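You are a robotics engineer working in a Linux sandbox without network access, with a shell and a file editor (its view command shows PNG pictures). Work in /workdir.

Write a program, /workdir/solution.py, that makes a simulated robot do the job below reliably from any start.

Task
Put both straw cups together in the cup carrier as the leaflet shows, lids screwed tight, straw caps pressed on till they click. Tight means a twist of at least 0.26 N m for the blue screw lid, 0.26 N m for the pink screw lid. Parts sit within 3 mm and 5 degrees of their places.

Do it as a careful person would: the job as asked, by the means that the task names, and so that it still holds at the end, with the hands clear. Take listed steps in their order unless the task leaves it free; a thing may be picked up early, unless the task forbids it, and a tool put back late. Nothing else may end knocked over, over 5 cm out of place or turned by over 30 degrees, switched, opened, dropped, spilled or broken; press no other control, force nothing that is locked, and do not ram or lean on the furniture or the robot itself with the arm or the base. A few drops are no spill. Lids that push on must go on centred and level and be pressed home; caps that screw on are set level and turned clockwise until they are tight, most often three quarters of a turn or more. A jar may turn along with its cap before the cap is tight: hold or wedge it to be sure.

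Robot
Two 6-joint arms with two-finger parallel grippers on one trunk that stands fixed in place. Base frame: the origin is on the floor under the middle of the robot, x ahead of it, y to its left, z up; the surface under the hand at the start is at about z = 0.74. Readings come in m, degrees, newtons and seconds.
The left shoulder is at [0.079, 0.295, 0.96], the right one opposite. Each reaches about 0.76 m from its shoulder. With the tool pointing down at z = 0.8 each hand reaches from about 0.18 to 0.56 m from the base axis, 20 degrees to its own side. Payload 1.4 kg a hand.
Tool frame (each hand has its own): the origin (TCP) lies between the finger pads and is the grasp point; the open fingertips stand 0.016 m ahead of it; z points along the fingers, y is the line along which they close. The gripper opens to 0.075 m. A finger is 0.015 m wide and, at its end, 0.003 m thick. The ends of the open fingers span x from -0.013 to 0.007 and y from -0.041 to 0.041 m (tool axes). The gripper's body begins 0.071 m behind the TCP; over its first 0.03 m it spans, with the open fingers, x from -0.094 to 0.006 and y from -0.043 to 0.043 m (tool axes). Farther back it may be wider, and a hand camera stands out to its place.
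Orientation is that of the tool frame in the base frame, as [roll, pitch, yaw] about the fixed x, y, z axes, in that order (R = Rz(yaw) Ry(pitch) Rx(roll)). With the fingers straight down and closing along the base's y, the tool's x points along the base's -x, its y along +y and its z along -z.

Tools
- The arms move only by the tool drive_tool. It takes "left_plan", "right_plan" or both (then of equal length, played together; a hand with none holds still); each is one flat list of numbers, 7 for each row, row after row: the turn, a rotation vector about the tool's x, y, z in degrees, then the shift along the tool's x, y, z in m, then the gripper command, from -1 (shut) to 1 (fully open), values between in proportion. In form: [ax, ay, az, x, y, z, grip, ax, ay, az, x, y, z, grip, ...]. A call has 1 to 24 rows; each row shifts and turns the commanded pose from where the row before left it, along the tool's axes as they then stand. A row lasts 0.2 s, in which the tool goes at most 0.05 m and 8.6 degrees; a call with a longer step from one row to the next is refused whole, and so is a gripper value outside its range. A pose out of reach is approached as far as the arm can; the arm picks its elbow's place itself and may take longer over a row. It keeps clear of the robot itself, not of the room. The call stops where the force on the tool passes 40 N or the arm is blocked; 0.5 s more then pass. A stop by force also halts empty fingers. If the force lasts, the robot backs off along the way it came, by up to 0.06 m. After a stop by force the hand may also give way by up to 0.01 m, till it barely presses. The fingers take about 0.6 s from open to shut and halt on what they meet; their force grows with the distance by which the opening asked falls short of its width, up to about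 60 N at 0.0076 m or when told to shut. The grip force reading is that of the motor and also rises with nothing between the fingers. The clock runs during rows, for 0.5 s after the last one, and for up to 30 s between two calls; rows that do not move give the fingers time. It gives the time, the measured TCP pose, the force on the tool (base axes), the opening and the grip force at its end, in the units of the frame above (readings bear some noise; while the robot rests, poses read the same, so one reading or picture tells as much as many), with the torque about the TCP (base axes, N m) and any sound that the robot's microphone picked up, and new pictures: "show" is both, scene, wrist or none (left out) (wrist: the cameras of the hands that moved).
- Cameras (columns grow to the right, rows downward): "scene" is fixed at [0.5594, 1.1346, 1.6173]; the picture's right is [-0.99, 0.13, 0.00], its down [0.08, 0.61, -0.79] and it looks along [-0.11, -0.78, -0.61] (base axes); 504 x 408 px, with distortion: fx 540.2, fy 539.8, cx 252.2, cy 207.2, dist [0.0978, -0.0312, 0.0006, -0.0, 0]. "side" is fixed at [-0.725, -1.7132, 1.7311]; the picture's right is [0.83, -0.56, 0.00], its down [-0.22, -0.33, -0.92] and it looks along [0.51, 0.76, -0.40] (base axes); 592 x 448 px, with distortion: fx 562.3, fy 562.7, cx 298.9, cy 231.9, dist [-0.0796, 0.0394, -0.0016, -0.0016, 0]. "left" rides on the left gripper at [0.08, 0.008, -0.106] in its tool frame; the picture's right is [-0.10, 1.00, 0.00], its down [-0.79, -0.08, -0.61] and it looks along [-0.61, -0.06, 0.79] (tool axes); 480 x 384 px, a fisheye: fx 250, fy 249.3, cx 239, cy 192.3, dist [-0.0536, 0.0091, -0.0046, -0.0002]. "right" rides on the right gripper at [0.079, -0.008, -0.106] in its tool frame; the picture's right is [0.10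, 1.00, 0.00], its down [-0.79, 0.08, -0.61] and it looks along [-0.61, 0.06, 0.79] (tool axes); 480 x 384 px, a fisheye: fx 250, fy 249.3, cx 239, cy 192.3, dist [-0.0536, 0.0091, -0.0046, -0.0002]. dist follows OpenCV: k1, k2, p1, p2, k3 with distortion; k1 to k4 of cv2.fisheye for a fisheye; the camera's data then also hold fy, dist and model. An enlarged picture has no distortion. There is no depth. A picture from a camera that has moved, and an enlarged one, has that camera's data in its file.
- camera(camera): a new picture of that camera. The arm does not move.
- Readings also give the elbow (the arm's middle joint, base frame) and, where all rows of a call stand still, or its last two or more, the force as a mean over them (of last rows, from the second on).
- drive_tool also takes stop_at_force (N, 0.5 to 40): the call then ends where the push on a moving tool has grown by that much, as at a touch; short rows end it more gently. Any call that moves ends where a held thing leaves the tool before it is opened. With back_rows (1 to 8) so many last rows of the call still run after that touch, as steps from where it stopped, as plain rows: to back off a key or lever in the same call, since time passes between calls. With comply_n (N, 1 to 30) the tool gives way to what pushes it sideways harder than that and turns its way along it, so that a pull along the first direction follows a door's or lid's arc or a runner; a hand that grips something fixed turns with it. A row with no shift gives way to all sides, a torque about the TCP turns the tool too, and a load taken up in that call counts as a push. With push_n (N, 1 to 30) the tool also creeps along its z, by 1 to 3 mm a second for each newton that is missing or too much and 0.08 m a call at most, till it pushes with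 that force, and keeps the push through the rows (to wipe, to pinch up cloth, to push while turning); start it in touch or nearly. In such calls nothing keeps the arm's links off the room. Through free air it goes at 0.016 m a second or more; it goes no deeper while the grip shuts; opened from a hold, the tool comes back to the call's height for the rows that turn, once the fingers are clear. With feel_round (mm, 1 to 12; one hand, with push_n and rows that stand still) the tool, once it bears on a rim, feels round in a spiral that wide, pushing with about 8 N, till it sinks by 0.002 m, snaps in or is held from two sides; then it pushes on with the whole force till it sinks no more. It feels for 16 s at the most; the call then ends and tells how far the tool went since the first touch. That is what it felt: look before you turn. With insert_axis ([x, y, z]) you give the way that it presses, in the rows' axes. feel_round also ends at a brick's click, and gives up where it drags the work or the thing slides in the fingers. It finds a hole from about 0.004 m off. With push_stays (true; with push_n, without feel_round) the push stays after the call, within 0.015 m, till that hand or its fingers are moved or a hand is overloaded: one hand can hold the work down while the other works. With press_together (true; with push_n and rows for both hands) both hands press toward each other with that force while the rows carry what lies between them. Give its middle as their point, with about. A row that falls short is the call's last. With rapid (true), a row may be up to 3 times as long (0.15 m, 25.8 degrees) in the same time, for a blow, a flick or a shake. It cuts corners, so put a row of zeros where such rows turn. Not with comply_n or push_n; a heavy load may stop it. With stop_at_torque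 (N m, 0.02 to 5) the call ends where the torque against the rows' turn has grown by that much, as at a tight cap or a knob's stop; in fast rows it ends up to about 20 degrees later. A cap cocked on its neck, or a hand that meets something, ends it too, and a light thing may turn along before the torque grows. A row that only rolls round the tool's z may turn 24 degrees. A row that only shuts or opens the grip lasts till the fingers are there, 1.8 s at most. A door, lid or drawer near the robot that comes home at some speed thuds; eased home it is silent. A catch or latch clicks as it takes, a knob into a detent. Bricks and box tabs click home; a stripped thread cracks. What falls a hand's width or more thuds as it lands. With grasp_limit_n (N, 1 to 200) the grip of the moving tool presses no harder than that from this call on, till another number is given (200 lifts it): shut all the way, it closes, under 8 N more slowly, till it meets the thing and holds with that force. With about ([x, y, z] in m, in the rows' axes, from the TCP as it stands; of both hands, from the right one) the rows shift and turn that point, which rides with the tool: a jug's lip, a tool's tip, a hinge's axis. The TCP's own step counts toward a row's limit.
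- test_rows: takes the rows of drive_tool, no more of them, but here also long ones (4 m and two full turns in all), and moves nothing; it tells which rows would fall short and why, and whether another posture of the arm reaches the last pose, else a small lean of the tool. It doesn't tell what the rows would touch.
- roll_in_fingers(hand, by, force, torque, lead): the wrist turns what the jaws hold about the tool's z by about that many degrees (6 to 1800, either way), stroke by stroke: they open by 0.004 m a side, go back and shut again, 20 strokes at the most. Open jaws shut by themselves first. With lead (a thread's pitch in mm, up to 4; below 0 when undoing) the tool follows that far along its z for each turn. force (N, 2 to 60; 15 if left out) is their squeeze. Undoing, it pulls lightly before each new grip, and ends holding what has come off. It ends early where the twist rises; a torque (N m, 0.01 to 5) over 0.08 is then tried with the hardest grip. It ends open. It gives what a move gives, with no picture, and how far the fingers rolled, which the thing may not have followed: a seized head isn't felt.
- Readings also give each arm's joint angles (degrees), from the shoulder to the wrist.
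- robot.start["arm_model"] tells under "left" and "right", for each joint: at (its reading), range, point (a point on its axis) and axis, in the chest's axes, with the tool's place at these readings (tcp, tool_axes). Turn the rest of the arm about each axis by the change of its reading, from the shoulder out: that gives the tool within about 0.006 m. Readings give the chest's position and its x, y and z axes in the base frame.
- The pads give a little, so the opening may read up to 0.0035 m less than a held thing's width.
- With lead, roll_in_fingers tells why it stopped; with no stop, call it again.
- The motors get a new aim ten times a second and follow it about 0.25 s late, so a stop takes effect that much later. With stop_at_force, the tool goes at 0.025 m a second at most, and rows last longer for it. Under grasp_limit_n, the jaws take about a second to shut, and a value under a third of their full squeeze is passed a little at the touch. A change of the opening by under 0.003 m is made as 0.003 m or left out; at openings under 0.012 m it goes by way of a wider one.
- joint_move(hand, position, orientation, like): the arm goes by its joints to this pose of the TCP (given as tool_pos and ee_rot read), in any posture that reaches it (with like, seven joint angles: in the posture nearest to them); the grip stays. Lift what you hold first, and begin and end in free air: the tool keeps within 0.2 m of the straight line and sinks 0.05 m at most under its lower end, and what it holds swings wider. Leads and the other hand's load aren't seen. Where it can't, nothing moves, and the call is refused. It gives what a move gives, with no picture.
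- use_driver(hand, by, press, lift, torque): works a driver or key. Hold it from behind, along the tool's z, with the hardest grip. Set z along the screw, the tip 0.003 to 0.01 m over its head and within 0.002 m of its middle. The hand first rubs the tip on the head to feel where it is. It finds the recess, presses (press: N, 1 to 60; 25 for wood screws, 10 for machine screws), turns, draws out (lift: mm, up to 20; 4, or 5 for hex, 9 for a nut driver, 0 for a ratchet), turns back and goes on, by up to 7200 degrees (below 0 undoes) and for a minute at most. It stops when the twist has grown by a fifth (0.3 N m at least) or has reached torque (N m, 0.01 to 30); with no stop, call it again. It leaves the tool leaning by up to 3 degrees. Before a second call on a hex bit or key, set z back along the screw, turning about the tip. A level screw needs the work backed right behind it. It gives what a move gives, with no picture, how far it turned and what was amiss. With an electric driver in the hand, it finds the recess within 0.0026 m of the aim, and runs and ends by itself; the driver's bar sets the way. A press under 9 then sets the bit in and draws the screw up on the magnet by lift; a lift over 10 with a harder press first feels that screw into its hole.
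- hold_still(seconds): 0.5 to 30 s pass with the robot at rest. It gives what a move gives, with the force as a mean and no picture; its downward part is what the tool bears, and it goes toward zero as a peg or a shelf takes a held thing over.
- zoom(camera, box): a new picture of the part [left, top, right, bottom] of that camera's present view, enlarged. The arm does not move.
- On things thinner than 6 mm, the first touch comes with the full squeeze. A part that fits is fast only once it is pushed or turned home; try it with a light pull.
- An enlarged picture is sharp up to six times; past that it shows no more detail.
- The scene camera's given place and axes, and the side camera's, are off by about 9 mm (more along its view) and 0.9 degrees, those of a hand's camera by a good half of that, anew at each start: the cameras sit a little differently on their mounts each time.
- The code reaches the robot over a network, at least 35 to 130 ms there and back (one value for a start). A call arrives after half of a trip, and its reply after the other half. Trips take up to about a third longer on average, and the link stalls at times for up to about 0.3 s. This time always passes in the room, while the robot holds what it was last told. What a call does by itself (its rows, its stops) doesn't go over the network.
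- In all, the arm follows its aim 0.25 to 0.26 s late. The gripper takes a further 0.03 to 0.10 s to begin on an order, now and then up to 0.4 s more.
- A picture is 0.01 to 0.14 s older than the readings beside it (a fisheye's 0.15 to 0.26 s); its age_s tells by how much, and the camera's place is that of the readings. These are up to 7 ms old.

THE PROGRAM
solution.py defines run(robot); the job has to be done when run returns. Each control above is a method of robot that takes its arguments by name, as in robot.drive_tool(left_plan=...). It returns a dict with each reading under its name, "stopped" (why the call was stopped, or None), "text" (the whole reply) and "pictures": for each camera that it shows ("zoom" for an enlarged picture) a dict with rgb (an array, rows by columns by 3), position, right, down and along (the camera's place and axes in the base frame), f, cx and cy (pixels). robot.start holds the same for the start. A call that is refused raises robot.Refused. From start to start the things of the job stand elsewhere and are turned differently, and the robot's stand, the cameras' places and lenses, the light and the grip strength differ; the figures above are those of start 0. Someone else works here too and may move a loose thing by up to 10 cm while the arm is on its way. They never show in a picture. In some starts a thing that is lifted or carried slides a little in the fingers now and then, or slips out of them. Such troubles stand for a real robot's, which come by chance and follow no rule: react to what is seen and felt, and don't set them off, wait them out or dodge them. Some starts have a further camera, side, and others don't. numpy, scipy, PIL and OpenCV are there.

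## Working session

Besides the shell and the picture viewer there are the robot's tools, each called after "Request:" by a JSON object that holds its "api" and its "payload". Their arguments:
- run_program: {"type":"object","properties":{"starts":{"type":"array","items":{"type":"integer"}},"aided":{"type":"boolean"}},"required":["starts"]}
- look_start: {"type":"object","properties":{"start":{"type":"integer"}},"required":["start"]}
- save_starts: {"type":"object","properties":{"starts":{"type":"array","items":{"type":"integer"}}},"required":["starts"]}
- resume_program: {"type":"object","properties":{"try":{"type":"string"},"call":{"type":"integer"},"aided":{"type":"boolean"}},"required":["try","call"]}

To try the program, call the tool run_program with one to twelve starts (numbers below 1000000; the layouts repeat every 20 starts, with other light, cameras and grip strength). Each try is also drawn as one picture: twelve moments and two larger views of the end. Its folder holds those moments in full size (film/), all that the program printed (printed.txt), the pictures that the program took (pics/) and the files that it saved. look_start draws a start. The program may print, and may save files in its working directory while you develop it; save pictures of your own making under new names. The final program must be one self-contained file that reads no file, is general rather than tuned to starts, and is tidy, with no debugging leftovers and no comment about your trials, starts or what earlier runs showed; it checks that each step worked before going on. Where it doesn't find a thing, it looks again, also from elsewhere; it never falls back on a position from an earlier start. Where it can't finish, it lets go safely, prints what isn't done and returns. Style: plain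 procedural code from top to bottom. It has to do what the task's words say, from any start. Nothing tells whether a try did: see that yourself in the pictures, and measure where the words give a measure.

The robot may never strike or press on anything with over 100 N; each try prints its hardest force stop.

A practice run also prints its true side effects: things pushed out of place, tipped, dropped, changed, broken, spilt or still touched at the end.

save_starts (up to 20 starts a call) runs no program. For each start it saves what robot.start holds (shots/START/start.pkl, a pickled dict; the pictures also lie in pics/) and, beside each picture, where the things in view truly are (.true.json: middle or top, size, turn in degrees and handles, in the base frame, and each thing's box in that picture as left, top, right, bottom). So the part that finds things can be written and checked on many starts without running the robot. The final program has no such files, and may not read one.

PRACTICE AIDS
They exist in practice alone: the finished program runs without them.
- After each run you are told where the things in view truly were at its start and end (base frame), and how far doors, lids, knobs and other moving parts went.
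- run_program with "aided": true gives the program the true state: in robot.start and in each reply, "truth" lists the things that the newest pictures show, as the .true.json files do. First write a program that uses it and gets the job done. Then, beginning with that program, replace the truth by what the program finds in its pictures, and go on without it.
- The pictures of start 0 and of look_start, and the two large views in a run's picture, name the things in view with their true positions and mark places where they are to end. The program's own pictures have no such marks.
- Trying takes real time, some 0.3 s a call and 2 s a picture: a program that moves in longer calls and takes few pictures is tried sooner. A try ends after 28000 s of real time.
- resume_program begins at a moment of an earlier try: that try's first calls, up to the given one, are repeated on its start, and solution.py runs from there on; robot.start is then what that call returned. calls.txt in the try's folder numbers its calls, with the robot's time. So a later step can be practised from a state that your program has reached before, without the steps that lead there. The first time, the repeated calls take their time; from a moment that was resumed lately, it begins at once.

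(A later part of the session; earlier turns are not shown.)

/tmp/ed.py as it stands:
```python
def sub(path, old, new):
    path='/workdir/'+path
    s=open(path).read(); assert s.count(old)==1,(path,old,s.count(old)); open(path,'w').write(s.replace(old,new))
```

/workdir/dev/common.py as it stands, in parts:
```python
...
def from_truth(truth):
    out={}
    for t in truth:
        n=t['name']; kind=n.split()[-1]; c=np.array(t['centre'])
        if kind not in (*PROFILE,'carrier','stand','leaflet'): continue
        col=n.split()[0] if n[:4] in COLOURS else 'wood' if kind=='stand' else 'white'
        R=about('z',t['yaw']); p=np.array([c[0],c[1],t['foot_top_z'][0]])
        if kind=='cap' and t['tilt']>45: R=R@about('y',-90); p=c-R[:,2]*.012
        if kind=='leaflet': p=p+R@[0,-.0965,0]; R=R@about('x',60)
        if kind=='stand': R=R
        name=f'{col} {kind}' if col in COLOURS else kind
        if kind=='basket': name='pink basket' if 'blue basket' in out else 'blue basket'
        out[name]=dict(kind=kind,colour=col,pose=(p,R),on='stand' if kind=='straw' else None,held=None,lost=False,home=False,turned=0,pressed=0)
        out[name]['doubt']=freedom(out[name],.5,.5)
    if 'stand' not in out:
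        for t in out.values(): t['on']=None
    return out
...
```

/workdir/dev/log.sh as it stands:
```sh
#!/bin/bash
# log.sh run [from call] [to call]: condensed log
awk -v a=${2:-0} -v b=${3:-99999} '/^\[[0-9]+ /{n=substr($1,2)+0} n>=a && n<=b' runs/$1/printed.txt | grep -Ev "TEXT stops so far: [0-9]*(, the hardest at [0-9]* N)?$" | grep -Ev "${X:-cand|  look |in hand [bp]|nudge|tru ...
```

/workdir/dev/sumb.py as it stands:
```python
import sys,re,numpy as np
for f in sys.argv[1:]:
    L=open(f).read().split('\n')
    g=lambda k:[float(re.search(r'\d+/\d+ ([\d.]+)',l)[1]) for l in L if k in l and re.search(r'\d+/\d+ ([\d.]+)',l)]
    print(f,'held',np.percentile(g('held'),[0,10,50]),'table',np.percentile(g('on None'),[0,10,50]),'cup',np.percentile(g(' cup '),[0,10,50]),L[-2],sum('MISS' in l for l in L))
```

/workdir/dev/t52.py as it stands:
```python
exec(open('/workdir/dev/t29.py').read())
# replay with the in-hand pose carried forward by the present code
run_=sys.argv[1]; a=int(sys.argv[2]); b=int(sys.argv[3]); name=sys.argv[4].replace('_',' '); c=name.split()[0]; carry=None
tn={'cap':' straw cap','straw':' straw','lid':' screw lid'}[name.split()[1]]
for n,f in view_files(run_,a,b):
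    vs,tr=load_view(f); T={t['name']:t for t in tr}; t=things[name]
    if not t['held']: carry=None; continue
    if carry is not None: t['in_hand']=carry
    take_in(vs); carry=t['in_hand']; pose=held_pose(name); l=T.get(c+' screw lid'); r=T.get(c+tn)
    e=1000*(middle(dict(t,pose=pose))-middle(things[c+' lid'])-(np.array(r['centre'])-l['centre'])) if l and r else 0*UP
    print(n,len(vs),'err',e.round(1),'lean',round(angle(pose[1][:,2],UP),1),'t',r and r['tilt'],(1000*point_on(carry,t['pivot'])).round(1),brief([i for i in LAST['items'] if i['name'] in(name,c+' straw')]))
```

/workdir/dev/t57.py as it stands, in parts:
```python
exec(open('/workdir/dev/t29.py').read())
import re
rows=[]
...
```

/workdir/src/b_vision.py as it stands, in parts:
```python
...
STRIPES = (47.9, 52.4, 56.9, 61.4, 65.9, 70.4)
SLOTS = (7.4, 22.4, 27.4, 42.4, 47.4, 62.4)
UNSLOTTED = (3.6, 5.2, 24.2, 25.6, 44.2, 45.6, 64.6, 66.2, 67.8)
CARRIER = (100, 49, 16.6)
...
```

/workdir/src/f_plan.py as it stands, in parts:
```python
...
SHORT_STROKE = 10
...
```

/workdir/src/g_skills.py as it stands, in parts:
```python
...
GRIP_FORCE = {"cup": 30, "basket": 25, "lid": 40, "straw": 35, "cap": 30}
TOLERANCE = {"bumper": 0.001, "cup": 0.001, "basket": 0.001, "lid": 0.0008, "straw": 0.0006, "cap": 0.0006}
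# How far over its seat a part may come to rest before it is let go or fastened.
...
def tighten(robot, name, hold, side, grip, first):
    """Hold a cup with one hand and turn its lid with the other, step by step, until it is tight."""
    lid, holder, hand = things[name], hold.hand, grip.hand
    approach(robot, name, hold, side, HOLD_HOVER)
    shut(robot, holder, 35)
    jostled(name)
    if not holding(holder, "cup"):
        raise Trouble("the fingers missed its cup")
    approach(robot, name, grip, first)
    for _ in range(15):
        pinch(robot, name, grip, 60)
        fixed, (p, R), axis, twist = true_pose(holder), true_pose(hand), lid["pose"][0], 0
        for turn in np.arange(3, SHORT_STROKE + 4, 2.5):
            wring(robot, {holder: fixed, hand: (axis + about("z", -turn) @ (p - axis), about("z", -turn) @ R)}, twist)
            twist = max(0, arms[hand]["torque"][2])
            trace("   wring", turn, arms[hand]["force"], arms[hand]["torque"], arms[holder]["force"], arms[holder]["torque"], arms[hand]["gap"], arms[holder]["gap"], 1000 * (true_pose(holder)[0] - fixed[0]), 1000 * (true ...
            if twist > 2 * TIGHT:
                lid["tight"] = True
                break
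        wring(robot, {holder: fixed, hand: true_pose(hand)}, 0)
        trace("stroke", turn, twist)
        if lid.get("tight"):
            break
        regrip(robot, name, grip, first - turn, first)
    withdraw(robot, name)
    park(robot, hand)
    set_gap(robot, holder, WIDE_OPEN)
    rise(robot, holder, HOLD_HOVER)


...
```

```bash
cd /workdir; export OMP_NUM_THREADS=1 OPENBLAS_NUM_THREADS=1; for d in -0.4 0.4; do (sed "s/^import re/import re; SLOTS=tuple(np.array(SLOTS)+$d)/" dev/t57.py > /tmp/t57_$d.py; python3 /tmp/t57_$d.py > v/b_$d.txt) & done; wait; python3 dev/sumb.py v/b_-0.4.txt v/b3.txt v/b_0.4.txt
for c in blue_straw pink_straw blue_cap pink_cap; do python3 dev/t52.py 023_start63 400 900 $c | cut -c1-75 > v/n_$c.txt; done; cp src/b_vision.py /tmp/bv2.py; sed -i 's/    step = np.clip(tone\[:, 8:\] - tone\[:, :-8\], faint.*/    step = np.where(faint[:, None], np.minimum(shading, 0.8), np.clip(tone[:, 8:] - tone[:, :-8], 0, 1.5))/' src/b_vision.py; for c in blue_straw pink_straw blue_cap pink_cap; do python3 dev/t52.py 023_start63 400 900 $c | cut -c1-75 > v/o_$c.txt; paste <(cut -c1-45 v/o_$c.txt) <(cut -c1-45 v/n_$c.txt); done; cp /tmp/bv2.py src/b_vision.py
```

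```text
v/b_-0.4.txt held [0.64 0.73 0.79] table [0.69  0.806 0.84 ] cup [0.86  0.922 0.98 ] 67 rms [1.11 1.23 0.98] max [3.06 2.89 2.08] 0
v/b3.txt held [0.71 0.75 0.81] table [0.69  0.806 0.845] cup [0.86  0.922 0.98 ] 67 rms [0.87 0.97 0.83] max [2.51 2.41 1.99] 0
v/b_0.4.txt held [0.7   0.738 0.8  ] table [0.65  0.803 0.84 ] cup [0.86  0.922 0.98 ] 67 rms [0.6  0.71 0.68] max [1.35 2.07 1.94] 0
481 1 err [ 1.3  0.7 -1.3] lean 1.2 t 0 [0.  	481 1 err [ 1.3  0.7 -1.3] lean 1.2 t 0 [0.  
489 2 err [ 0.4  0.2 -0.6] lean 1.2 t 1 [-0.5	489 2 err [ 0.4  0.2 -0.6] lean 1.2 t 1 [-0.5
494 2 err [ 0.3  0.1 -1. ] lean 0.2 t 0 [-0.4	494 2 err [ 0.3  0.1 -1. ] lean 0.2 t 0 [-0.4
501 2 err [ 0.6  0.4 -0.9] lean 0.3 t 0 [-0.4	501 2 err [ 0.6  0.4 -0.9] lean 0.3 t 0 [-0.4
509 2 err [ 0.4 -0.4 -0.6] lean 1.0 t 1 [-0.5	509 2 err [ 0.4 -0.4 -0.6] lean 1.0 t 1 [-0.5
516 2 err [-0.3  0.2 -0.3] lean 0.2 t 0 [-0.5	516 2 err [-0.3  0.2 -0.3] lean 0.2 t 0 [-0.5
523 2 err [ 0.4 -0.6 -0.4] lean 0.2 t 0 [-0.5	523 2 err [ 0.4 -0.6 -0.4] lean 0.2 t 0 [-0.5
542 1 err [ 2.5 -0.5 -0.5] lean 2.7 t 0 [3.5 	542 1 err [ 2.5 -0.5 -0.5] lean 2.7 t 0 [3.5 
549 2 err [ 0.7  1.1 -0.4] lean 2.0 t 2 [2.2 	549 2 err [ 0.7  1.1 -0.4] lean 2.0 t 2 [2.2 
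557 2 err [ 0.8 -0.1 -1. ] lean 0.8 t 1 [2.3 	557 2 err [ 0.8 -0.1 -1. ] lean 0.8 t 1 [2.3 
563 2 err [ 1.  -0.7 -0.7] lean 0.7 t 0 [ 2.5	563 2 err [ 1.  -0.7 -0.7] lean 0.7 t 0 [ 2.5
570 2 err [ 1.  -0.3 -0.1] lean 1.7 t 1 [2.4 	570 2 err [ 1.  -0.3 -0.1] lean 1.7 t 1 [2.4 
578 2 err [ 0.   0.9 -0.2] lean 0.3 t 1 [2.4 	578 2 err [ 0.   0.9 -0.2] lean 0.3 t 1 [2.4 
585 2 err [ 0.8 -0.2 -0.2] lean 1.1 t 1 [2.6 	585 2 err [ 0.8 -0.2 -0.2] lean 1.1 t 1 [2.6 
609 1 err [1.7 3.5 0.6] lean 90.3 t 89 [-0.2 	609 1 err [1.7 3.5 0.6] lean 90.3 t 89 [-0.2 
612 1 err [ 0.6 -1.6 -0.6] lean 89.6 t 87 [-0	612 1 err [ 0.6 -1.6 -0.6] lean 89.6 t 87 [-0
634 1 err [ 0.5  1.  -0.9] lean 89.6 t 88 [-1	634 1 err [ 0.5  1.  -0.9] lean 89.6 t 88 [-1
640 2 err [ 0.4  0.9 -0.1] lean 1.7 t 1 [-1.1	640 2 err [ 0.4  0.9 -0.1] lean 1.7 t 1 [-1.1
648 2 err [ 0.1  0.4 -0. ] lean 0.4 t 2 [-1.3	648 2 err [ 0.1  0.4 -0. ] lean 0.4 t 2 [-1.3
655 2 err [-0.2  0.4  0.1] lean 0.1 t 2 [-1.3	655 2 err [-0.2  0.3  0.1] lean 0.1 t 2 [-1.3
661 2 err [-0.3  0.1  0.4] lean 0.7 t 1 [-1.3	661 2 err [-0.3  0.1  0.4] lean 0.7 t 1 [-1.3
684 2 err [-0.9  0.5  0.3] lean 0.9 t 2 [-0.7	684 2 err [-0.9  0.5  0.3] lean 1.2 t 2 [-0.8
692 2 err [-1.3  1.4  0.1] lean 0.6 t 1 [-0.8	692 2 err [-1.2  1.4  0.1] lean 0.6 t 1 [-0.8
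699 2 err [-0.4  0.5  0.7] lean 0.6 t 1 [-0.8	699 2 err [-0.4  0.5  0.7] lean 0.6 t 1 [-0.8
706 2 err [-0.7  0.4 -0.1] lean 0.7 t 1 [-0.9	706 2 err [-0.7  0.4 -0.1] lean 0.7 t 1 [-0.8
730 1 err [ 2.3 -3.2  0.3] lean 89.8 t 90 [0.	730 1 err [ 2.3 -3.2  0.3] lean 89.8 t 90 [0.
737 2 err [-1.7 -1.1 -0.2] lean 2.6 t 1 [2.6 	737 2 err [-1.7 -1.1 -0.2] lean 2.5 t 1 [2.6 
746 2 err [-2.  -1.2  0.3] lean 1.7 t 4 [2.7 	746 2 err [-2.  -1.2  0.3] lean 1.8 t 4 [2.7 
752 2 err [-1.5 -0.9 -0.5] lean 1.1 t 3 [2.7 	752 2 err [-1.5 -1.  -0.5] lean 1.2 t 3 [2.7 
762 2 err [-1.4 -1.2 -0.5] lean 0.3 t 2 [2.6 	762 2 err [-1.4 -1.2 -0.5] lean 0.2 t 2 [2.6 
786 2 err [0.6 0.  0.1] lean 2.5 t 1 [0.1 0. 	786 2 err [0.6 0.  0.1] lean 2.6 t 1 [0.1 0. 
793 2 err [0.2 0.2 0.1] lean 0.3 t 1 [-0.2  0	793 2 err [0.2 0.2 0.1] lean 0.4 t 1 [-0.2  0
800 2 err [0.2 0.4 0.5] lean 0.5 t 2 [-0.   0	800 2 err [0.1 0.4 0.5] lean 0.5 t 2 [0.  0. 
807 2 err [0.4 0.5 0.5] lean 0.1 t 1 [-0.2  0	807 2 err [0.4 0.5 0.5] lean 0.1 t 1 [-0.2  0
```

```bash
cd /workdir; python3 - <<'P'
exec(open('/tmp/ed.py').read())
sub('src/b_vision.py','SLOTS = (7.4, 22.4, 27.4, 42.4, 47.4, 62.4)','SLOTS = (7.7, 22.7, 27.7, 42.7, 47.7, 62.7)')
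sub('src/b_vision.py','UNSLOTTED = (3.6, 5.2, 24.2, 25.6, 44.2, 45.6, 64.6, 66.2, 67.8)','UNSLOTTED = (3.7, 5.4, 24.5, 25.9, 44.5, 45.9, 64.8, 66.3, 67.8)')
sub('src/g_skills.py','"cup": 0.001, "basket": 0.001,','"cup": 0.001, "basket": 0.0013,')
P
grep -n "turned=0\|pressed" dev/mock.py dev/common.py | head; export OMP_NUM_THREADS=1 OPENBLAS_NUM_THREADS=1; sed -i 's/pressed=0/pressed=0,tried=[]/' dev/mock.py dev/common.py; dev/mockall.sh 7 12 11 2>&1 | tail; dev/mk.sh
```

```text
dev/mock.py:32:    for t in T.values(): t.update(turned=0,home=False)
dev/common.py:19:        out[name]=dict(kind=kind,colour=col,pose=(p,R),on='stand' if kind=='straw' else None,held=None,lost=False,home=False,turned=0,pressed=0)
L12  left 20 (14.0, 0.28, 68, 80)  left 19 (14.5, 0.28, 68, 75)  right 3 (18.4, 0.28, 68, 59)  left 23 (13.5, 0.28, 55, 77)  right 10 (13.5, 0.28, 68, 78)  left 21 (14.0, 0.28, 68, 80) Both cups are together. 
L7  right 19 (13.6, 0.28, 68, 86)  left 21 (13.8, 0.28, 68, 83)  right 4 (21.5, 0.34, 68, 56)  left 21 (13.6, 0.28, 68, 92)  right 18 (13.2, 0.28, 68, 94)  left 24 (13.6, 0.28, 55, 76) Both cups are together. 
L11  left 21 (13.2, 0.23, 68, 107)  left 17 (14.1, 0.28, 68, 89)  right 29 (12.8, 0.28, 55, 97)  right 21 (13.0, 0.28, 55, 81)  left 45 (9.7, 0.19, 68, 87)  right 19 (13.2, 0.28, 55, 76) Both cups are together. 
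```

Request:
{"api": "run_program", "payload": {"starts": [51,52], "aided": true}}

```text
start 51: the program ran to its end; ended at 886 s after 806 calls; force stops 0; side effects: none; picture: runs/024_start51/film.png
truly, at the start (base frame, m): cup carrier middle [0.453, 0.005, 0.748], turned -4.0 degrees; blue bumper middle [0.714, 0.285, 0.756], turned -110.0 degrees; blue cup middle [0.659, 0.086, 0.787], turned -158.0 degrees; fruit basket middle [0.445, 0.117, 0.779], turned 87.0 degrees; blue straw middle [0.672, -0.027, 0.81], turned -14.0 degrees; pink bumper middle [0.679, -0.263, 0.756], turned 103.0 degrees; pink cup middle [0.495, -0.137, 0.787], turned -60.0 degrees; fruit basket middle [0.562, -0.272, 0.779], turned 103.0 degrees; pink straw middle [0.657, -0.085, 0.81], turned -14.0 degrees; blue screw lid middle [0.579, 0.205, 0.755], turned 157.0 degrees; blue straw cap middle [0.592, 0.089, 0.749], turned 154.0 degrees; pink screw lid middle [0.385, -0.33, 0.755], turned -68.0 degrees; pink straw cap middle [0.459, -0.268, 0.749], turned 12.0 degrees
truly, at the end (base frame, m): cup carrier middle [0.454, 0.004, 0.748], turned -4.0 degrees; blue bumper middle [0.404, 0.011, 0.761], turned -162.0 degrees; blue cup middle [0.404, 0.01, 0.796], turned 61.0 degrees; fruit basket middle [0.405, 0.01, 0.812], turned -59.0 degrees; blue straw middle [0.403, 0.01, 0.842], turned 7.0 degrees; pink bumper middle [0.508, 0.005, 0.761], turned 79.0 degrees; pink cup middle [0.508, 0.005, 0.796], turned -170.0 degrees; fruit basket middle [0.508, 0.004, 0.812], turned 5.0 degrees; pink straw middle [0.508, 0.004, 0.842], turned -4.0 degrees; blue screw lid middle [0.404, 0.01, 0.846], turned -98.0 degrees; blue straw cap middle [0.404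, 0.01, 0.903], turned 153.0 degrees; pink screw lid middle [0.508, 0.005, 0.846], turned 99.0 degrees; pink straw cap middle [0.508, 0.004, 0.903], turned -94.0 degrees
 [0.508, 0.005] z0.831 yaw 99 t0 | pink straw [0.509, 0.004] z0.777 yaw -4 t1 | pink straw cap [0.51, 0.005] z0.897 yaw -93 t1
[780 862s]    nudge [0.79 0.9  4.52] [ 0.    0.    0.    0.04 -0.36  0.  ]
[781 864s]    nudge [ 0.27 -0.73  5.18] [ 0.    0.    0.    0.14  0.   -0.45]
[782 864s]    nudge [ 0.44 -0.6   4.8 ] [ 0.    0.    0.    0.16  0.   -0.25]
[787 865s]   look l innov [ 0.1  0.1 -0.   0.2  0.1  0. ] carrier:95/0.9 stand:90/0.8 pbumper:59/0.5 pcup:14/0.4 blid:33/1.0 plid:140/0.9 pstraw:64/0.8 bcap:29/1.0 pcap:26/0.8 
[787 865s]   look r innov [-0.  -0.   0.  -0.2  0.2 -0.3] carrier:14/0.9 stand:70/1.0 pbumper:13/0.8 pcup:21/0.9 blid:81/1.0 plid:156/0.9 bstraw:13/1.0 pstraw:75/0.8 bcap:33/1.0 pcap:34/0.7 
[787 865s] align pink cap [ 0.78 -0.43  5.15] 0.1 in hand [-2.8   0.27  9.58]
        truth pink screw lid [0.508, 0.005] z0.831 yaw 99 t0 | pink straw [0.509, 0.004] z0.777 yaw -5 t1 | pink straw cap [0.51, 0.004] z0.898 yaw -94 t1
[787 865s]    nudge [ 0.78 -0.43  5.15] [0.   0.   0.   0.21 0.   0.  ]
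[788 867s]    nudge [0.55 0.05 4.42] [ 0.   0.   0.   0.1 -0.1  0. ]
[789 868s]    nudge [0.56 0.04 4.32] [ 0.   0.   0.   0.1 -0.1  0. ]
[794 869s]   look l innov [-0.  -0.  -0.   0.6 -0.   0.6] carrier:93/0.9 stand:88/0.8 pbumper:59/0.5 pcup:14/0.6 blid:38/0.9 plid:134/0.8 pstraw:57/0.9 bcap:30/1.0 pcap:26/0.8 
[794 869s]   look r innov [ 0.1 -0.   0.1  0.1 -0.1  0.2] carrier:14/1.0 stand:69/1.0 pbumper:14/0.8 pcup:22/0.8 blid:81/1.0 plid:156/0.9 bstraw:13/1.0 pstraw:68/0.7 bcap:33/1.0 pcap:30/0.6 
[794 869s] align pink cap [-0.02 -0.26  4.16] 0.2 in hand [-2.87  0.27  9.69]
        truth pink screw lid [0.508, 0.005] z0.831 yaw 99 t0 | pink straw [0.509, 0.004] z0.777 yaw -5 t1 | pink straw cap [0.509, 0.004] z0.897 yaw -94 t1
[797 873s]    TEXT heard: snap
[797 873s]    press 12 [ 1.6 -1.5 10.2]
[804 877s]   look l innov [ 0.1  0.1 -0.4 -1.2 -0.5 -0. ] carrier:95/0.9 stand:137/0.8 pbumper:58/0.2 pcup:11/0.4 blid:27/1.0 plid:110/0.8 pstraw:24/0.6 bcap:18/1.0 pcap:72/0.9 
[804 877s]   look r innov [ 0.1  0.1  0.1  0.4 -0.5  0.1] carrier:15/1.0 stand:70/1.0 pbumper:14/0.7 pcup:22/0.8 blid:81/1.0 plid:145/0.9 bstraw:13/1.0 pstraw:45/0.7 bcap:33/1.0 pcap:76/0.9 
[804 877s] STATE pink cap False
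        truth pink straw cap [0.508, 0.004] z0.891 yaw -94 t0
[804 877s] settled? pink cap [-0.01  0.11 -0.08] 0.0 0.9
[804 877s] STATE pink cap True
        truth pink straw cap [0.508, 0.004] z0.891 yaw -94 t0
Both cups are together.
[806 886s] real 3896

start 52: the program ran to its end; ended at 830 s after 755 calls; force stops 0; side effects: none; picture: runs/024_start52/film.png
truly, at the start (base frame, m): cup carrier middle [0.345, -0.158, 0.748], turned -85.0 degrees; blue bumper middle [0.28, 0.054, 0.756], turned 9.0 degrees; blue cup middle [0.603, 0.061, 0.787], turned -41.0 degrees; fruit basket middle [0.492, 0.267, 0.779], turned 10.0 degrees; blue straw middle [0.488, -0.1, 0.81], turned 20.0 degrees; pink bumper middle [0.537, -0.251, 0.756], turned -8.0 degrees; pink cup middle [0.473, -0.352, 0.787], turned 23.0 degrees; fruit basket middle [0.623, -0.46, 0.779], turned -6.0 degrees; pink straw middle [0.508, -0.157, 0.81], turned 20.0 degrees; blue screw lid middle [0.402, 0.07, 0.755], turned -45.0 degrees; blue straw cap middle [0.49, -0.023, 0.749], turned -78.0 degrees; pink screw lid middle [0.383, -0.351, 0.755], turned 175.0 degrees; pink straw cap middle [0.643, -0.27, 0.749], turned -89.0 degrees; straw stand middle [0.498, -0.129, 0.76], turned -70.0 degrees
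truly, at the end (base frame, m): cup carrier middle [0.343, -0.159, 0.748], turned -85.0 degrees; blue bumper middle [0.341, -0.107, 0.761], turned -43.0 degrees; blue cup middle [0.34, -0.107, 0.796], turned 162.0 degrees; fruit basket middle [0.341, -0.108, 0.812], turned -178.0 degrees; blue straw middle [0.34, -0.108, 0.842], turned 21.0 degrees; pink bumper middle [0.352, -0.212, 0.761], turned -9.0 degrees; pink cup middle [0.352, -0.212, 0.796], turned -70.0 degrees; fruit basket middle [0.353, -0.211, 0.812], turned -84.0 degrees; pink straw middle [0.352, -0.213, 0.842], turned 25.0 degrees; blue screw lid middle [0.34, -0.107, 0.846], turned 77.0 degrees; blue straw cap middle [0.34, -0.108, 0.903], turned -154.0 degrees; pink screw lid middle [0.352, -0.212, 0.846], turned -17.0 degrees; pink straw cap middle [0.352, -0.212, 0.903], turned 146.0 degrees
bumper:88/0.5 pbumper:106/0.5 bcup:49/0.7 pcup:76/0.9 blid:89/1.0 plid:176/0.9 pstraw:14/0.9 bcap:26/1.0 pcap:54/0.9 
[728 799s]   look r innov [ 0.  -0.2  0.1 -1.2  1.  -0.2] carrier:233/1.0 stand:63/1.0 bbumper:59/0.3 pbumper:56/0.3 bcup:12/0.4 blid:80/1.0 plid:72/1.0 bcap:30/1.0 pcap:21/1.0 
[731 808s] stand by left 22 (14.1, 0.28, 68, 79)
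[735 808s]    in hand pink cap 0.88 [17] 0 0
[735 808s]   look r innov [ 0.2 -0.2  0.1 -0.5 -0.1 -0.2] carrier:235/1.0 stand:43/1.0 bbumper:59/0.3 pbumper:56/0.3 bcup:12/0.3 blid:79/1.0 plid:132/0.9 pstraw:18/0.8 bcap:30/1.0 pcap:17/0.9 
[735 808s]   look l innov [-0.2 -0.1 -0.2  0.2  0.  -1.1] carrier:14/1.0 stand:19/1.0 pcup:14/0.7 plid:153/0.9 pstraw:46/0.9 bcap:46/0.9 pcap:23/0.9 
[735 808s] align pink cap [ 0.56  0.4  -0.23] 0.5 in hand [-1.48  0.27  7.7 ]
        truth pink screw lid [0.352, -0.212] z0.831 yaw -17 t0 | pink straw [0.352, -0.212] z0.777 yaw 25 t1 | pink straw cap [0.353, -0.211] z0.892 yaw 147 t1
[736 809s]    nudge [-0.99 -0.59  6.07] [ 0.    0.    0.   -0.24  0.   -0.3 ]
[737 810s]    nudge [1.29 0.4  7.61] [0.   0.   0.29 0.   0.   0.  ]
[738 811s]    nudge [1.   0.33 7.14] [0.   0.   0.22 0.   0.   0.  ]
[743 812s]   look r innov [ 0.1 -0.1  0.  -0.6 -0.  -0.2] carrier:234/1.0 stand:47/0.9 bbumper:59/0.4 pbumper:55/0.3 bcup:12/0.5 blid:80/1.0 plid:133/0.9 pstraw:30/0.8 bcap:30/1.0 pcap:15/0.9 
[743 812s]   look l innov [-0.1 -0.1 -0.2 -0.   0.7 -0.4] carrier:13/1.0 stand:19/1.0 pcup:13/0.7 plid:156/0.9 pstraw:72/0.8 bcap:45/0.9 pcap:29/0.7 
[743 812s] align pink cap [-0.16  0.28  6.07] 0.7 in hand [-1.44  0.29  7.67]
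        truth pink screw lid [0.352, -0.212] z0.831 yaw -17 t0 | pink straw [0.352, -0.212] z0.777 yaw 25 t1 | pink straw cap [0.353, -0.211] z0.898 yaw 146 t1
[745 816s]    press 12 [-2.7 -0.9 10.9]
[746 818s]    TEXT heard: snap
[746 818s]    press 20 [-2.3 -0.4 17.1]
[753 822s]   look r innov [ 0.  -0.  -0.  -0.6 -0.9 -0.4] carrier:234/1.0 stand:103/0.8 bbumper:59/0.3 pbumper:53/0.3 bcup:10/0.3 blid:77/1.0 plid:134/0.9 bcap:26/1.0 pcap:53/1.0 
[753 822s]   look l innov [-0.1  0.1 -0.1 -0.3  1.3  1.2] carrier:11/1.0 stand:17/1.0 pcup:12/0.6 plid:140/0.9 pstraw:44/0.9 bcap:25/1.0 pcap:76/0.9 
[753 822s] STATE pink cap False
        truth pink straw cap [0.352, -0.212] z0.891 yaw 146 t1
[753 822s] settled? pink cap [-0.09  0.08 -0.09] 0.0 0.2
[753 822s] STATE pink cap True
        truth pink straw cap [0.352, -0.212] z0.891 yaw 146 t1
Both cups are together.
[755 830s] real 3596
```

```bash
cd /workdir; for r in 024_start51 024_start52; do echo == $r; X='cand|  look |in hand [bp]|nudge|truth|STATE|turned|stand by|align|entering|down|wring|press' W=150 dev/log.sh $r | head -70; done
```

```text
== 024_start51
[15 12s] plan blue bumper 4.8 'left', 0.025, tilt=50) 0 None
[48 64s]    missing {'pink bumper': (array([30]), 0.27)}
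[57 71s] settled? blue bumper [-2.49 -0.08  0.42] 0.3 0.3
[57 71s] plan pink bumper 4.7 'right', 0.025, tilt=45) 30 None
[99 114s] settled? pink bumper [ 0.44  0.13 -1.29] 0.9 0.9
[99 114s] plan blue cup 2.7 'left', 0.066, tilt=50) -30 None
[138 152s] settled? blue cup [ 0.17 -0.15 -0.77] 0.1 0.1
[138 152s] plan pink cup 0.4 'right', 0.066, tilt=25) 15 None
[167 182s] settled? pink cup [ 0.36  0.26 -0.98] 0.4 0.4
[167 182s] plan blue basket 0.0 'left', 0.075, tilt=15) -30 None
[209 223s] settled? blue basket [-0.57 -0.33 -0.26] 0.2 0.2
[209 223s] plan pink basket 0.7 'right', 0.075, tilt=30) 0 None
[229 247s]    missing {'blue cap': (array([24]), 0.08)}
[240 256s] settled? pink basket [ 0.4  -0.57 -0.61] 0.3 0.3
[240 256s] plan blue lid 2.7 'left', 0.012, tilt=20) -15 None
[268 288s] settled? blue lid [ 0.65 -1.07  4.4 ] 0.2 0.2
[268 288s] screw 'right', 0.012, tilt=10) 510 290
[281 314s] stroke 220 [0.41 0.01 0.83]
[290 336s] stroke 440 [0.41 0.01 0.83]
[298 354s] stroke 580 [0.41 0.   0.83]
[302 357s] settled? blue lid [ 0.07 -0.    0.8 ] 0.0 0.0
[302 357s] tightening (0.018385694515516724, 0.02, 'left', -0.039, tilt=-52), 80, 'right', 0.012, tilt=45), 70)
[323 390s] stroke 8.0 0.79
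[330 401s] settled? blue lid [0.07 0.03 0.81] 0.0 0.0
[330 401s] plan pink lid 3.2 'right', 0.012, tilt=25) 0 None
[370 440s] settled? pink lid [0.28 0.11 5.36] 0.4 0.4
[370 440s] screw 'right', 0.012, tilt=40) 460 330
[379 455s] stroke 130 [ 0.51 -0.01  0.83]
[386 471s] stroke 260 [ 0.51 -0.01  0.83]
[392 485s] stroke 390 [ 0.51 -0.01  0.83]
[398 499s] stroke 520 [ 0.51 -0.01  0.83]
[405 513s] stroke 580 [ 0.51 -0.    0.83]
[409 516s] settled? pink lid [0.06 0.04 0.68] 0.0 0.0
[409 516s] tightening (0.018522692383027395, 0.02, 'right', -0.031, tilt=-60), 280, 'left', 0.012, tilt=35), 290)
[433 547s] stroke 5.5 0.63
[440 558s] settled? pink lid [ 0.24 -0.09  3.73] 0.0 0.0
[440 558s] plan blue straw 4.2 'right', 0.1262, tilt=60) 15 None
[501 606s] settled? blue straw [0.51 0.55 0.36] 2.0 2.0
[501 606s] plan pink straw 2.7 'right', 0.1262, tilt=50) 15 None
[581 662s] settled? pink straw [-0.03  1.05  0.2 ] 0.3 0.3
[585 669s] plan blue cap 10.5 'left', 0.015, tilt=120) 0 [0.41 0.18 0.75]
[608 700s] plan blue cap 3.6 'left', 0.015, tilt=75) 0 None
[669 747s] settled? blue cap [-0.39 -0.14  1.15] 0.5 4.5
[669 747s] click 'right', 0.013, tilt=10) (0.18019752038851292, 45)
[703 784s]    TEXT heard: snap
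[710 788s] settled? blue cap [ 0.13  0.04 -0.1 ] 0.0 0.3
[714 796s] plan pink cap 9.0 'right', 0.015, tilt=-50) -180 None
[754 831s] settled? pink cap [ 0.16 -0.29  0.85] 0.3 2.8
[754 831s] click 'left', 0.013, tilt=30) (0.44131507308967516, -30)
[797 873s]    TEXT heard: snap
[804 877s] settled? pink cap [-0.01  0.11 -0.08] 0.0 0.9
Both cups are together.
[806 886s] real 3896
== 024_start52
[15 13s] plan blue bumper 0.0 'right', 0.025, tilt=10) 60 None
[49 66s] settled? blue bumper [-0.61  0.89 -1.62] 1.1 1.1
[49 66s] plan pink bumper 0.0 'right', 0.025, tilt=10) 0 None
[75 90s] settled? pink bumper [-0.57  0.59 -0.88] 0.5 0.5
[75 90s] plan blue cup 1.3 'left', 0.066, tilt=35) -30 None
[95 115s]    missing {'pink basket': (array([26]), 0.0)}
[100 118s]    missing {'pink basket': (array([30]), 0.0)}
[114 126s]    missing {'pink basket': (array([38]), 0.21)}
[119 131s] settled? blue cup [ 0.11 -0.57 -0.86] 0.3 0.3
[119 131s] plan pink cup 0.0 'right', 0.066, tilt=10) -15 None
[148 161s] settled? pink cup [ 0.04  0.02 -0.16] 0.2 0.2
[148 161s] plan blue basket 0.4 'left', 0.075, tilt=25) 0 None
[178 192s] settled? blue basket [ 1.07  0.15 -0.1 ] 0.1 0.1
[178 192s] plan pink basket 1.1 'right', 0.075, tilt=35) -15 None
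[217 231s] settled? pink basket [ 0.9  -0.02  0.01] 0.4 0.4
[217 231s] plan blue lid 2.6 'right', 0.012, tilt=15) 45 None
[256 266s] settled? blue lid [0.65 0.33 4.73] 0.5 0.5
[256 266s] screw 'right', 0.012, tilt=10) 500 280
[265 284s] stroke 220 [ 0.34 -0.11  0.83]
[276 308s] stroke 440 [ 0.34 -0.11  0.83]
[283 325s] stroke 580 [ 0.34 -0.11  0.83]
[287 328s] settled? blue lid [ 0.11 -0.02  0.41] 0.0 0.0
[287 328s] tightening (0.018515946255061446, 0.02, 'left', -0.039, tilt=-52), 60, 'right', 0.012, tilt=45), 50)
[307 359s] stroke 5.5 0.53
[314 370s] settled? blue lid [0.04 0.01 0.86] 0.0 0.0
[314 370s] plan pink lid 2.6 'right', 0.012, tilt=-10) -15 None
[345 403s] settled? pink lid [ 0.6  -0.16  5.09] 0.8 0.8
[345 403s] screw 'right', 0.012, tilt=10) 490 270
[357 424s] stroke 220 [ 0.35 -0.21  0.83]
[366 445s] stroke 440 [ 0.35 -0.22  0.83]
[375 464s] stroke 580 [ 0.35 -0.22  0.83]
[379 467s] settled? pink lid [ 0.08 -0.09  0.35] 0.0 0.0
[379 467s] tightening (0.018954959987561408, 0.02, 'right', -0.039, tilt=-52), 290, 'left', 0.012, tilt=45), 310)
[397 493s] stroke 5.5 0.6
[404 505s] settled? pink lid [-0.08 -0.07  0.03] 0.0 0.0
[404 505s] plan blue straw 0.1 'right', 0.1262, tilt=15) 30 None
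[486 560s] settled? blue straw [-0.87  0.04 -0.14] 0.9 0.9
[486 560s] plan pink straw 0.0 'right', 0.1262, tilt=15) 15 None
[558 612s] settled? pink straw [-0.36 -0.31  0.03] 0.4 0.4
[563 624s] plan blue cap 4.7 'left', 0.015, tilt=-50) -180 None
[601 659s] settled? blue cap [-0.55 -0.08  0.29] 1.2 1.3
[601 659s] click 'right', 0.013, tilt=5) (0.015478763756170789, 30)
[634 698s]    TEXT heard: snap
[641 702s] settled? blue cap [-0.06 -0.13 -0.05] 0.0 0.5
[645 710s] plan pink cap 13.9 'right', 0.015, tilt=-60, skew=90) -180 [0.39 0.04 0.75]
[668 737s] plan pink cap 3.2 'left', 0.015, tilt=55) 0 None
[720 784s] settled? pink cap [ 0.16 -0.04  0.72] 0.6 0.8
[720 784s] click 'right', 0.013, tilt=5) (0.022782053678473954, 15)
[746 818s]    TEXT heard: snap
[753 822s] settled? pink cap [-0.09  0.08 -0.09] 0.0 0.2
Both cups are together.
[755 830s] real 3596
```

View /workdir/runs/024_start51/film.png

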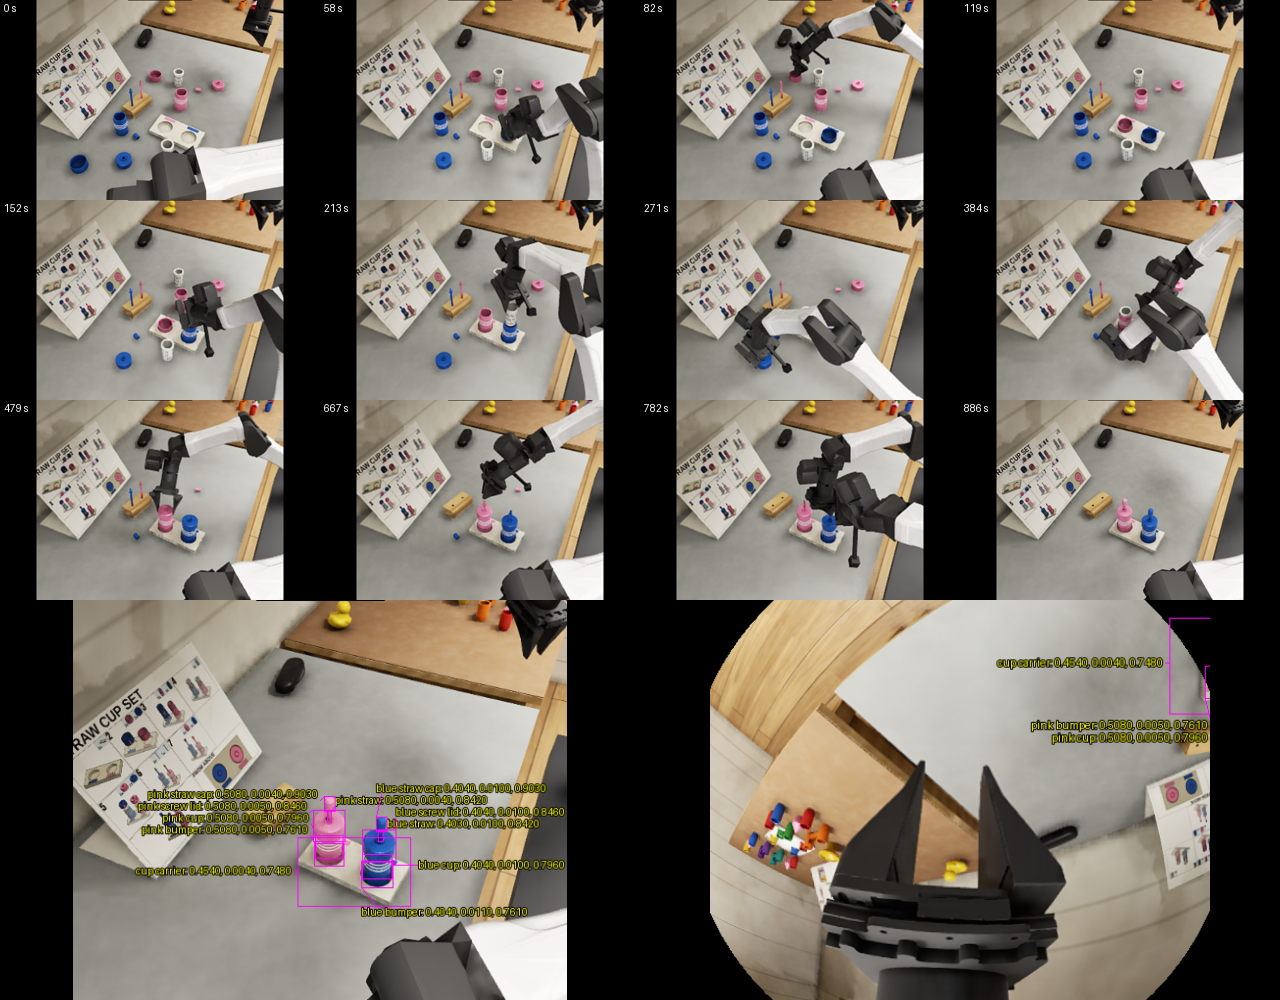

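```bash
cd /workdir; X='cand|nudge|STATE|in hand [bp]' W=260 dev/log.sh 024_start51 403 441 | grep -v "^.*look . innov" ; echo; X='cand|nudge|STATE|in hand [bp]' W=200 dev/log.sh 024_start51 409 441 | grep "look . innov"; echo; X='cand|nudge|STATE|in hand [bp]|  look ' W=260 dev/log.sh 024_start52 283 315
```

```text
[404 511s]    turned [ 4.3  1.1 12.5] [-0.05 -0.12  0.22]
[405 513s] stroke 580 [ 0.51 -0.    0.83]
        truth blue screw lid [0.403, 0.009] z0.831 yaw -97 t0 | blue cup [0.403, 0.009] z0.749 yaw 63 t0 | pink screw lid [0.507, 0.004] z0.831 yaw 162 t0 | pink cup [0.507, 0.004] z0.749 yaw -111 t0
        truth pink screw lid [0.507, 0.003] z0.831 yaw 103 t0
[409 516s] settled? pink lid [0.06 0.04 0.68] 0.0 0.0
[409 516s] tightening (0.018522692383027395, 0.02, 'right', -0.031, tilt=-60), 280, 'left', 0.012, tilt=35), 290)
[431 545s]    wring 3.0 [-7.1  1.1  0.8] [0.01 0.   0.4 ] [-2.  -0.1  0.4] [ 0.05 -0.1  -0.24] 0.0569 0.0508 [-0.69  1.19  0.89] [0.22 0.85 1.07]
[432 546s]    wring 5.5 [-6.8  2.1 -2.6] [0.03 0.05 0.63] [ 3.6  0.1 -1.2] [-0.02 -0.01 -0.48] 0.0569 0.0508 [-1.09  2.96  2.48] [0.64 0.15 2.33]
[433 547s] stroke 5.5 0.63
        truth blue screw lid [0.404, 0.009] z0.831 yaw -97 t0 | blue cup [0.404, 0.009] z0.749 yaw 63 t0 | pink screw lid [0.509, 0.003] z0.831 yaw 103 t0 | pink cup [0.508, 0.003] z0.749 yaw -170 t0
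        truth pink screw lid [0.509, 0.004] z0.833 yaw 99 t1
[440 558s] settled? pink lid [ 0.24 -0.09  3.73] 0.0 0.0
        truth pink screw lid [0.509, 0.004] z0.833 yaw 99 t1
[440 558s] plan blue straw 4.2 'right', 0.1262, tilt=60) 15 None

[409 516s]   look r innov [ 0.1 -0.3  0.  -0.5  0.5  0.9] carrier:98/0.9 stand:115/0.9 bbumper:10/0.4 bstraw:83/1.0 pbumper:78/0.6 pstraw:83/0.9 bcup:19/0.6 pcup:170/0.9 blid:67/1.0 plid:207/0.9 
[413 523s]   look r innov [-0.1 -0.2  0.4 -1.7 -0.7 -2.2] carrier:196/1.0 stand:25/1.0 bcap:26/0.8 bstraw:63/1.0 pbumper:96/0.4 pstraw:40/0.9 blid:88/1.0 plid:198/0.7 
[416 526s]   look r innov [ 0.   0.2  0.1 -0.5 -0.2  0.4] carrier:161/1.0 stand:42/1.0 bcap:42/0.8 bbumper:59/0.3 bstraw:21/0.9 pbumper:55/0.3 pstraw:10/0.9 bcup:19/0.3 pcup:27/0.4 blid:88/0.9 plid:95
[423 536s]   look l innov [-0.  -0.1 -0.2 -2.5 -0.2 -0.4] carrier:113/0.9 stand:133/0.9 pcap:22/0.6 bbumper:57/0.6 bstraw:82/1.0 pbumper:97/0.4 pstraw:49/0.9 bcup:19/0.2 pcup:160/0.9 blid:88/1.0 plid:
[426 539s]   look l innov [-0.1 -0.1 -0.3 -0.5 -1.8  0.2] carrier:114/0.9 stand:92/0.9 bcap:25/1.0 bbumper:59/0.7 bstraw:83/1.0 pbumper:59/0.7 pstraw:18/1.0 bcup:22/0.3 pcup:21/0.6 blid:96/0.9 plid:96
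[437 550s]   look l innov [ 0.1 -0.1  0.1 -0.4  0.8 -1.1] carrier:119/0.9 stand:124/0.9 pcap:10/0.8 bbumper:59/0.5 bstraw:82/0.9 pbumper:93/0.6 pstraw:63/0.9 bcup:19/0.2 pcup:165/0.2 blid:87/1.0 plid:

[283 325s] stroke 580 [ 0.34 -0.11  0.83]
        truth blue screw lid [0.341, -0.106] z0.831 yaw -142 t0 | blue cup [0.341, -0.106] z0.749 yaw -92 t0 | pink screw lid [0.383, -0.351] z0.74 yaw 175 t0 | pink cup [0.349, -0.21] z0.749 yaw 56 t0
        truth blue screw lid [0.341, -0.109] z0.831 yaw 80 t0
[287 328s] settled? blue lid [ 0.11 -0.02  0.41] 0.0 0.0
[287 328s] tightening (0.018515946255061446, 0.02, 'left', -0.039, tilt=-52), 60, 'right', 0.012, tilt=45), 50)
[305 356s]    wring 3.0 [ 4.2 -0.6 -0.4] [-0.1  -0.01  0.33] [-2.1  1.2  0.5] [-0.08  0.11 -0.23] 0.0565 0.0511 [-1.19  0.72 -0.63] [-1.34  1.61 -0.11]
[306 358s]    wring 5.5 [ 3.3 -0.1 -0.9] [-0.09 -0.01  0.53] [-4.3  2.  -0.1] [-0.07  0.09 -0.45] 0.0565 0.0511 [-0.08  1.63 -0.54] [-0.99  1.44  0.2 ]
[307 359s] stroke 5.5 0.53
        truth blue screw lid [0.34, -0.108] z0.831 yaw 80 t0 | blue cup [0.34, -0.108] z0.749 yaw 162 t0 | pink screw lid [0.383, -0.351] z0.74 yaw 175 t0 | pink cup [0.349, -0.21] z0.749 yaw 56 t0
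        truth blue screw lid [0.34, -0.107] z0.831 yaw 76 t0
[314 370s] settled? blue lid [0.04 0.01 0.86] 0.0 0.0
        truth blue screw lid [0.34, -0.107] z0.831 yaw 76 t0
[314 370s] plan pink lid 2.6 'right', 0.012, tilt=-10) -15 None
```

```bash
cd /workdir; python3 - <<'P'
exec(open('/tmp/ed.py').read())
sub('src/g_skills.py','for turn in np.arange(3, SHORT_STROKE + 4, 2.5):','for turn in range(3, SHORT_STROKE + 4, 2):')
P
dev/mk.sh
```

```text
(no output)
```

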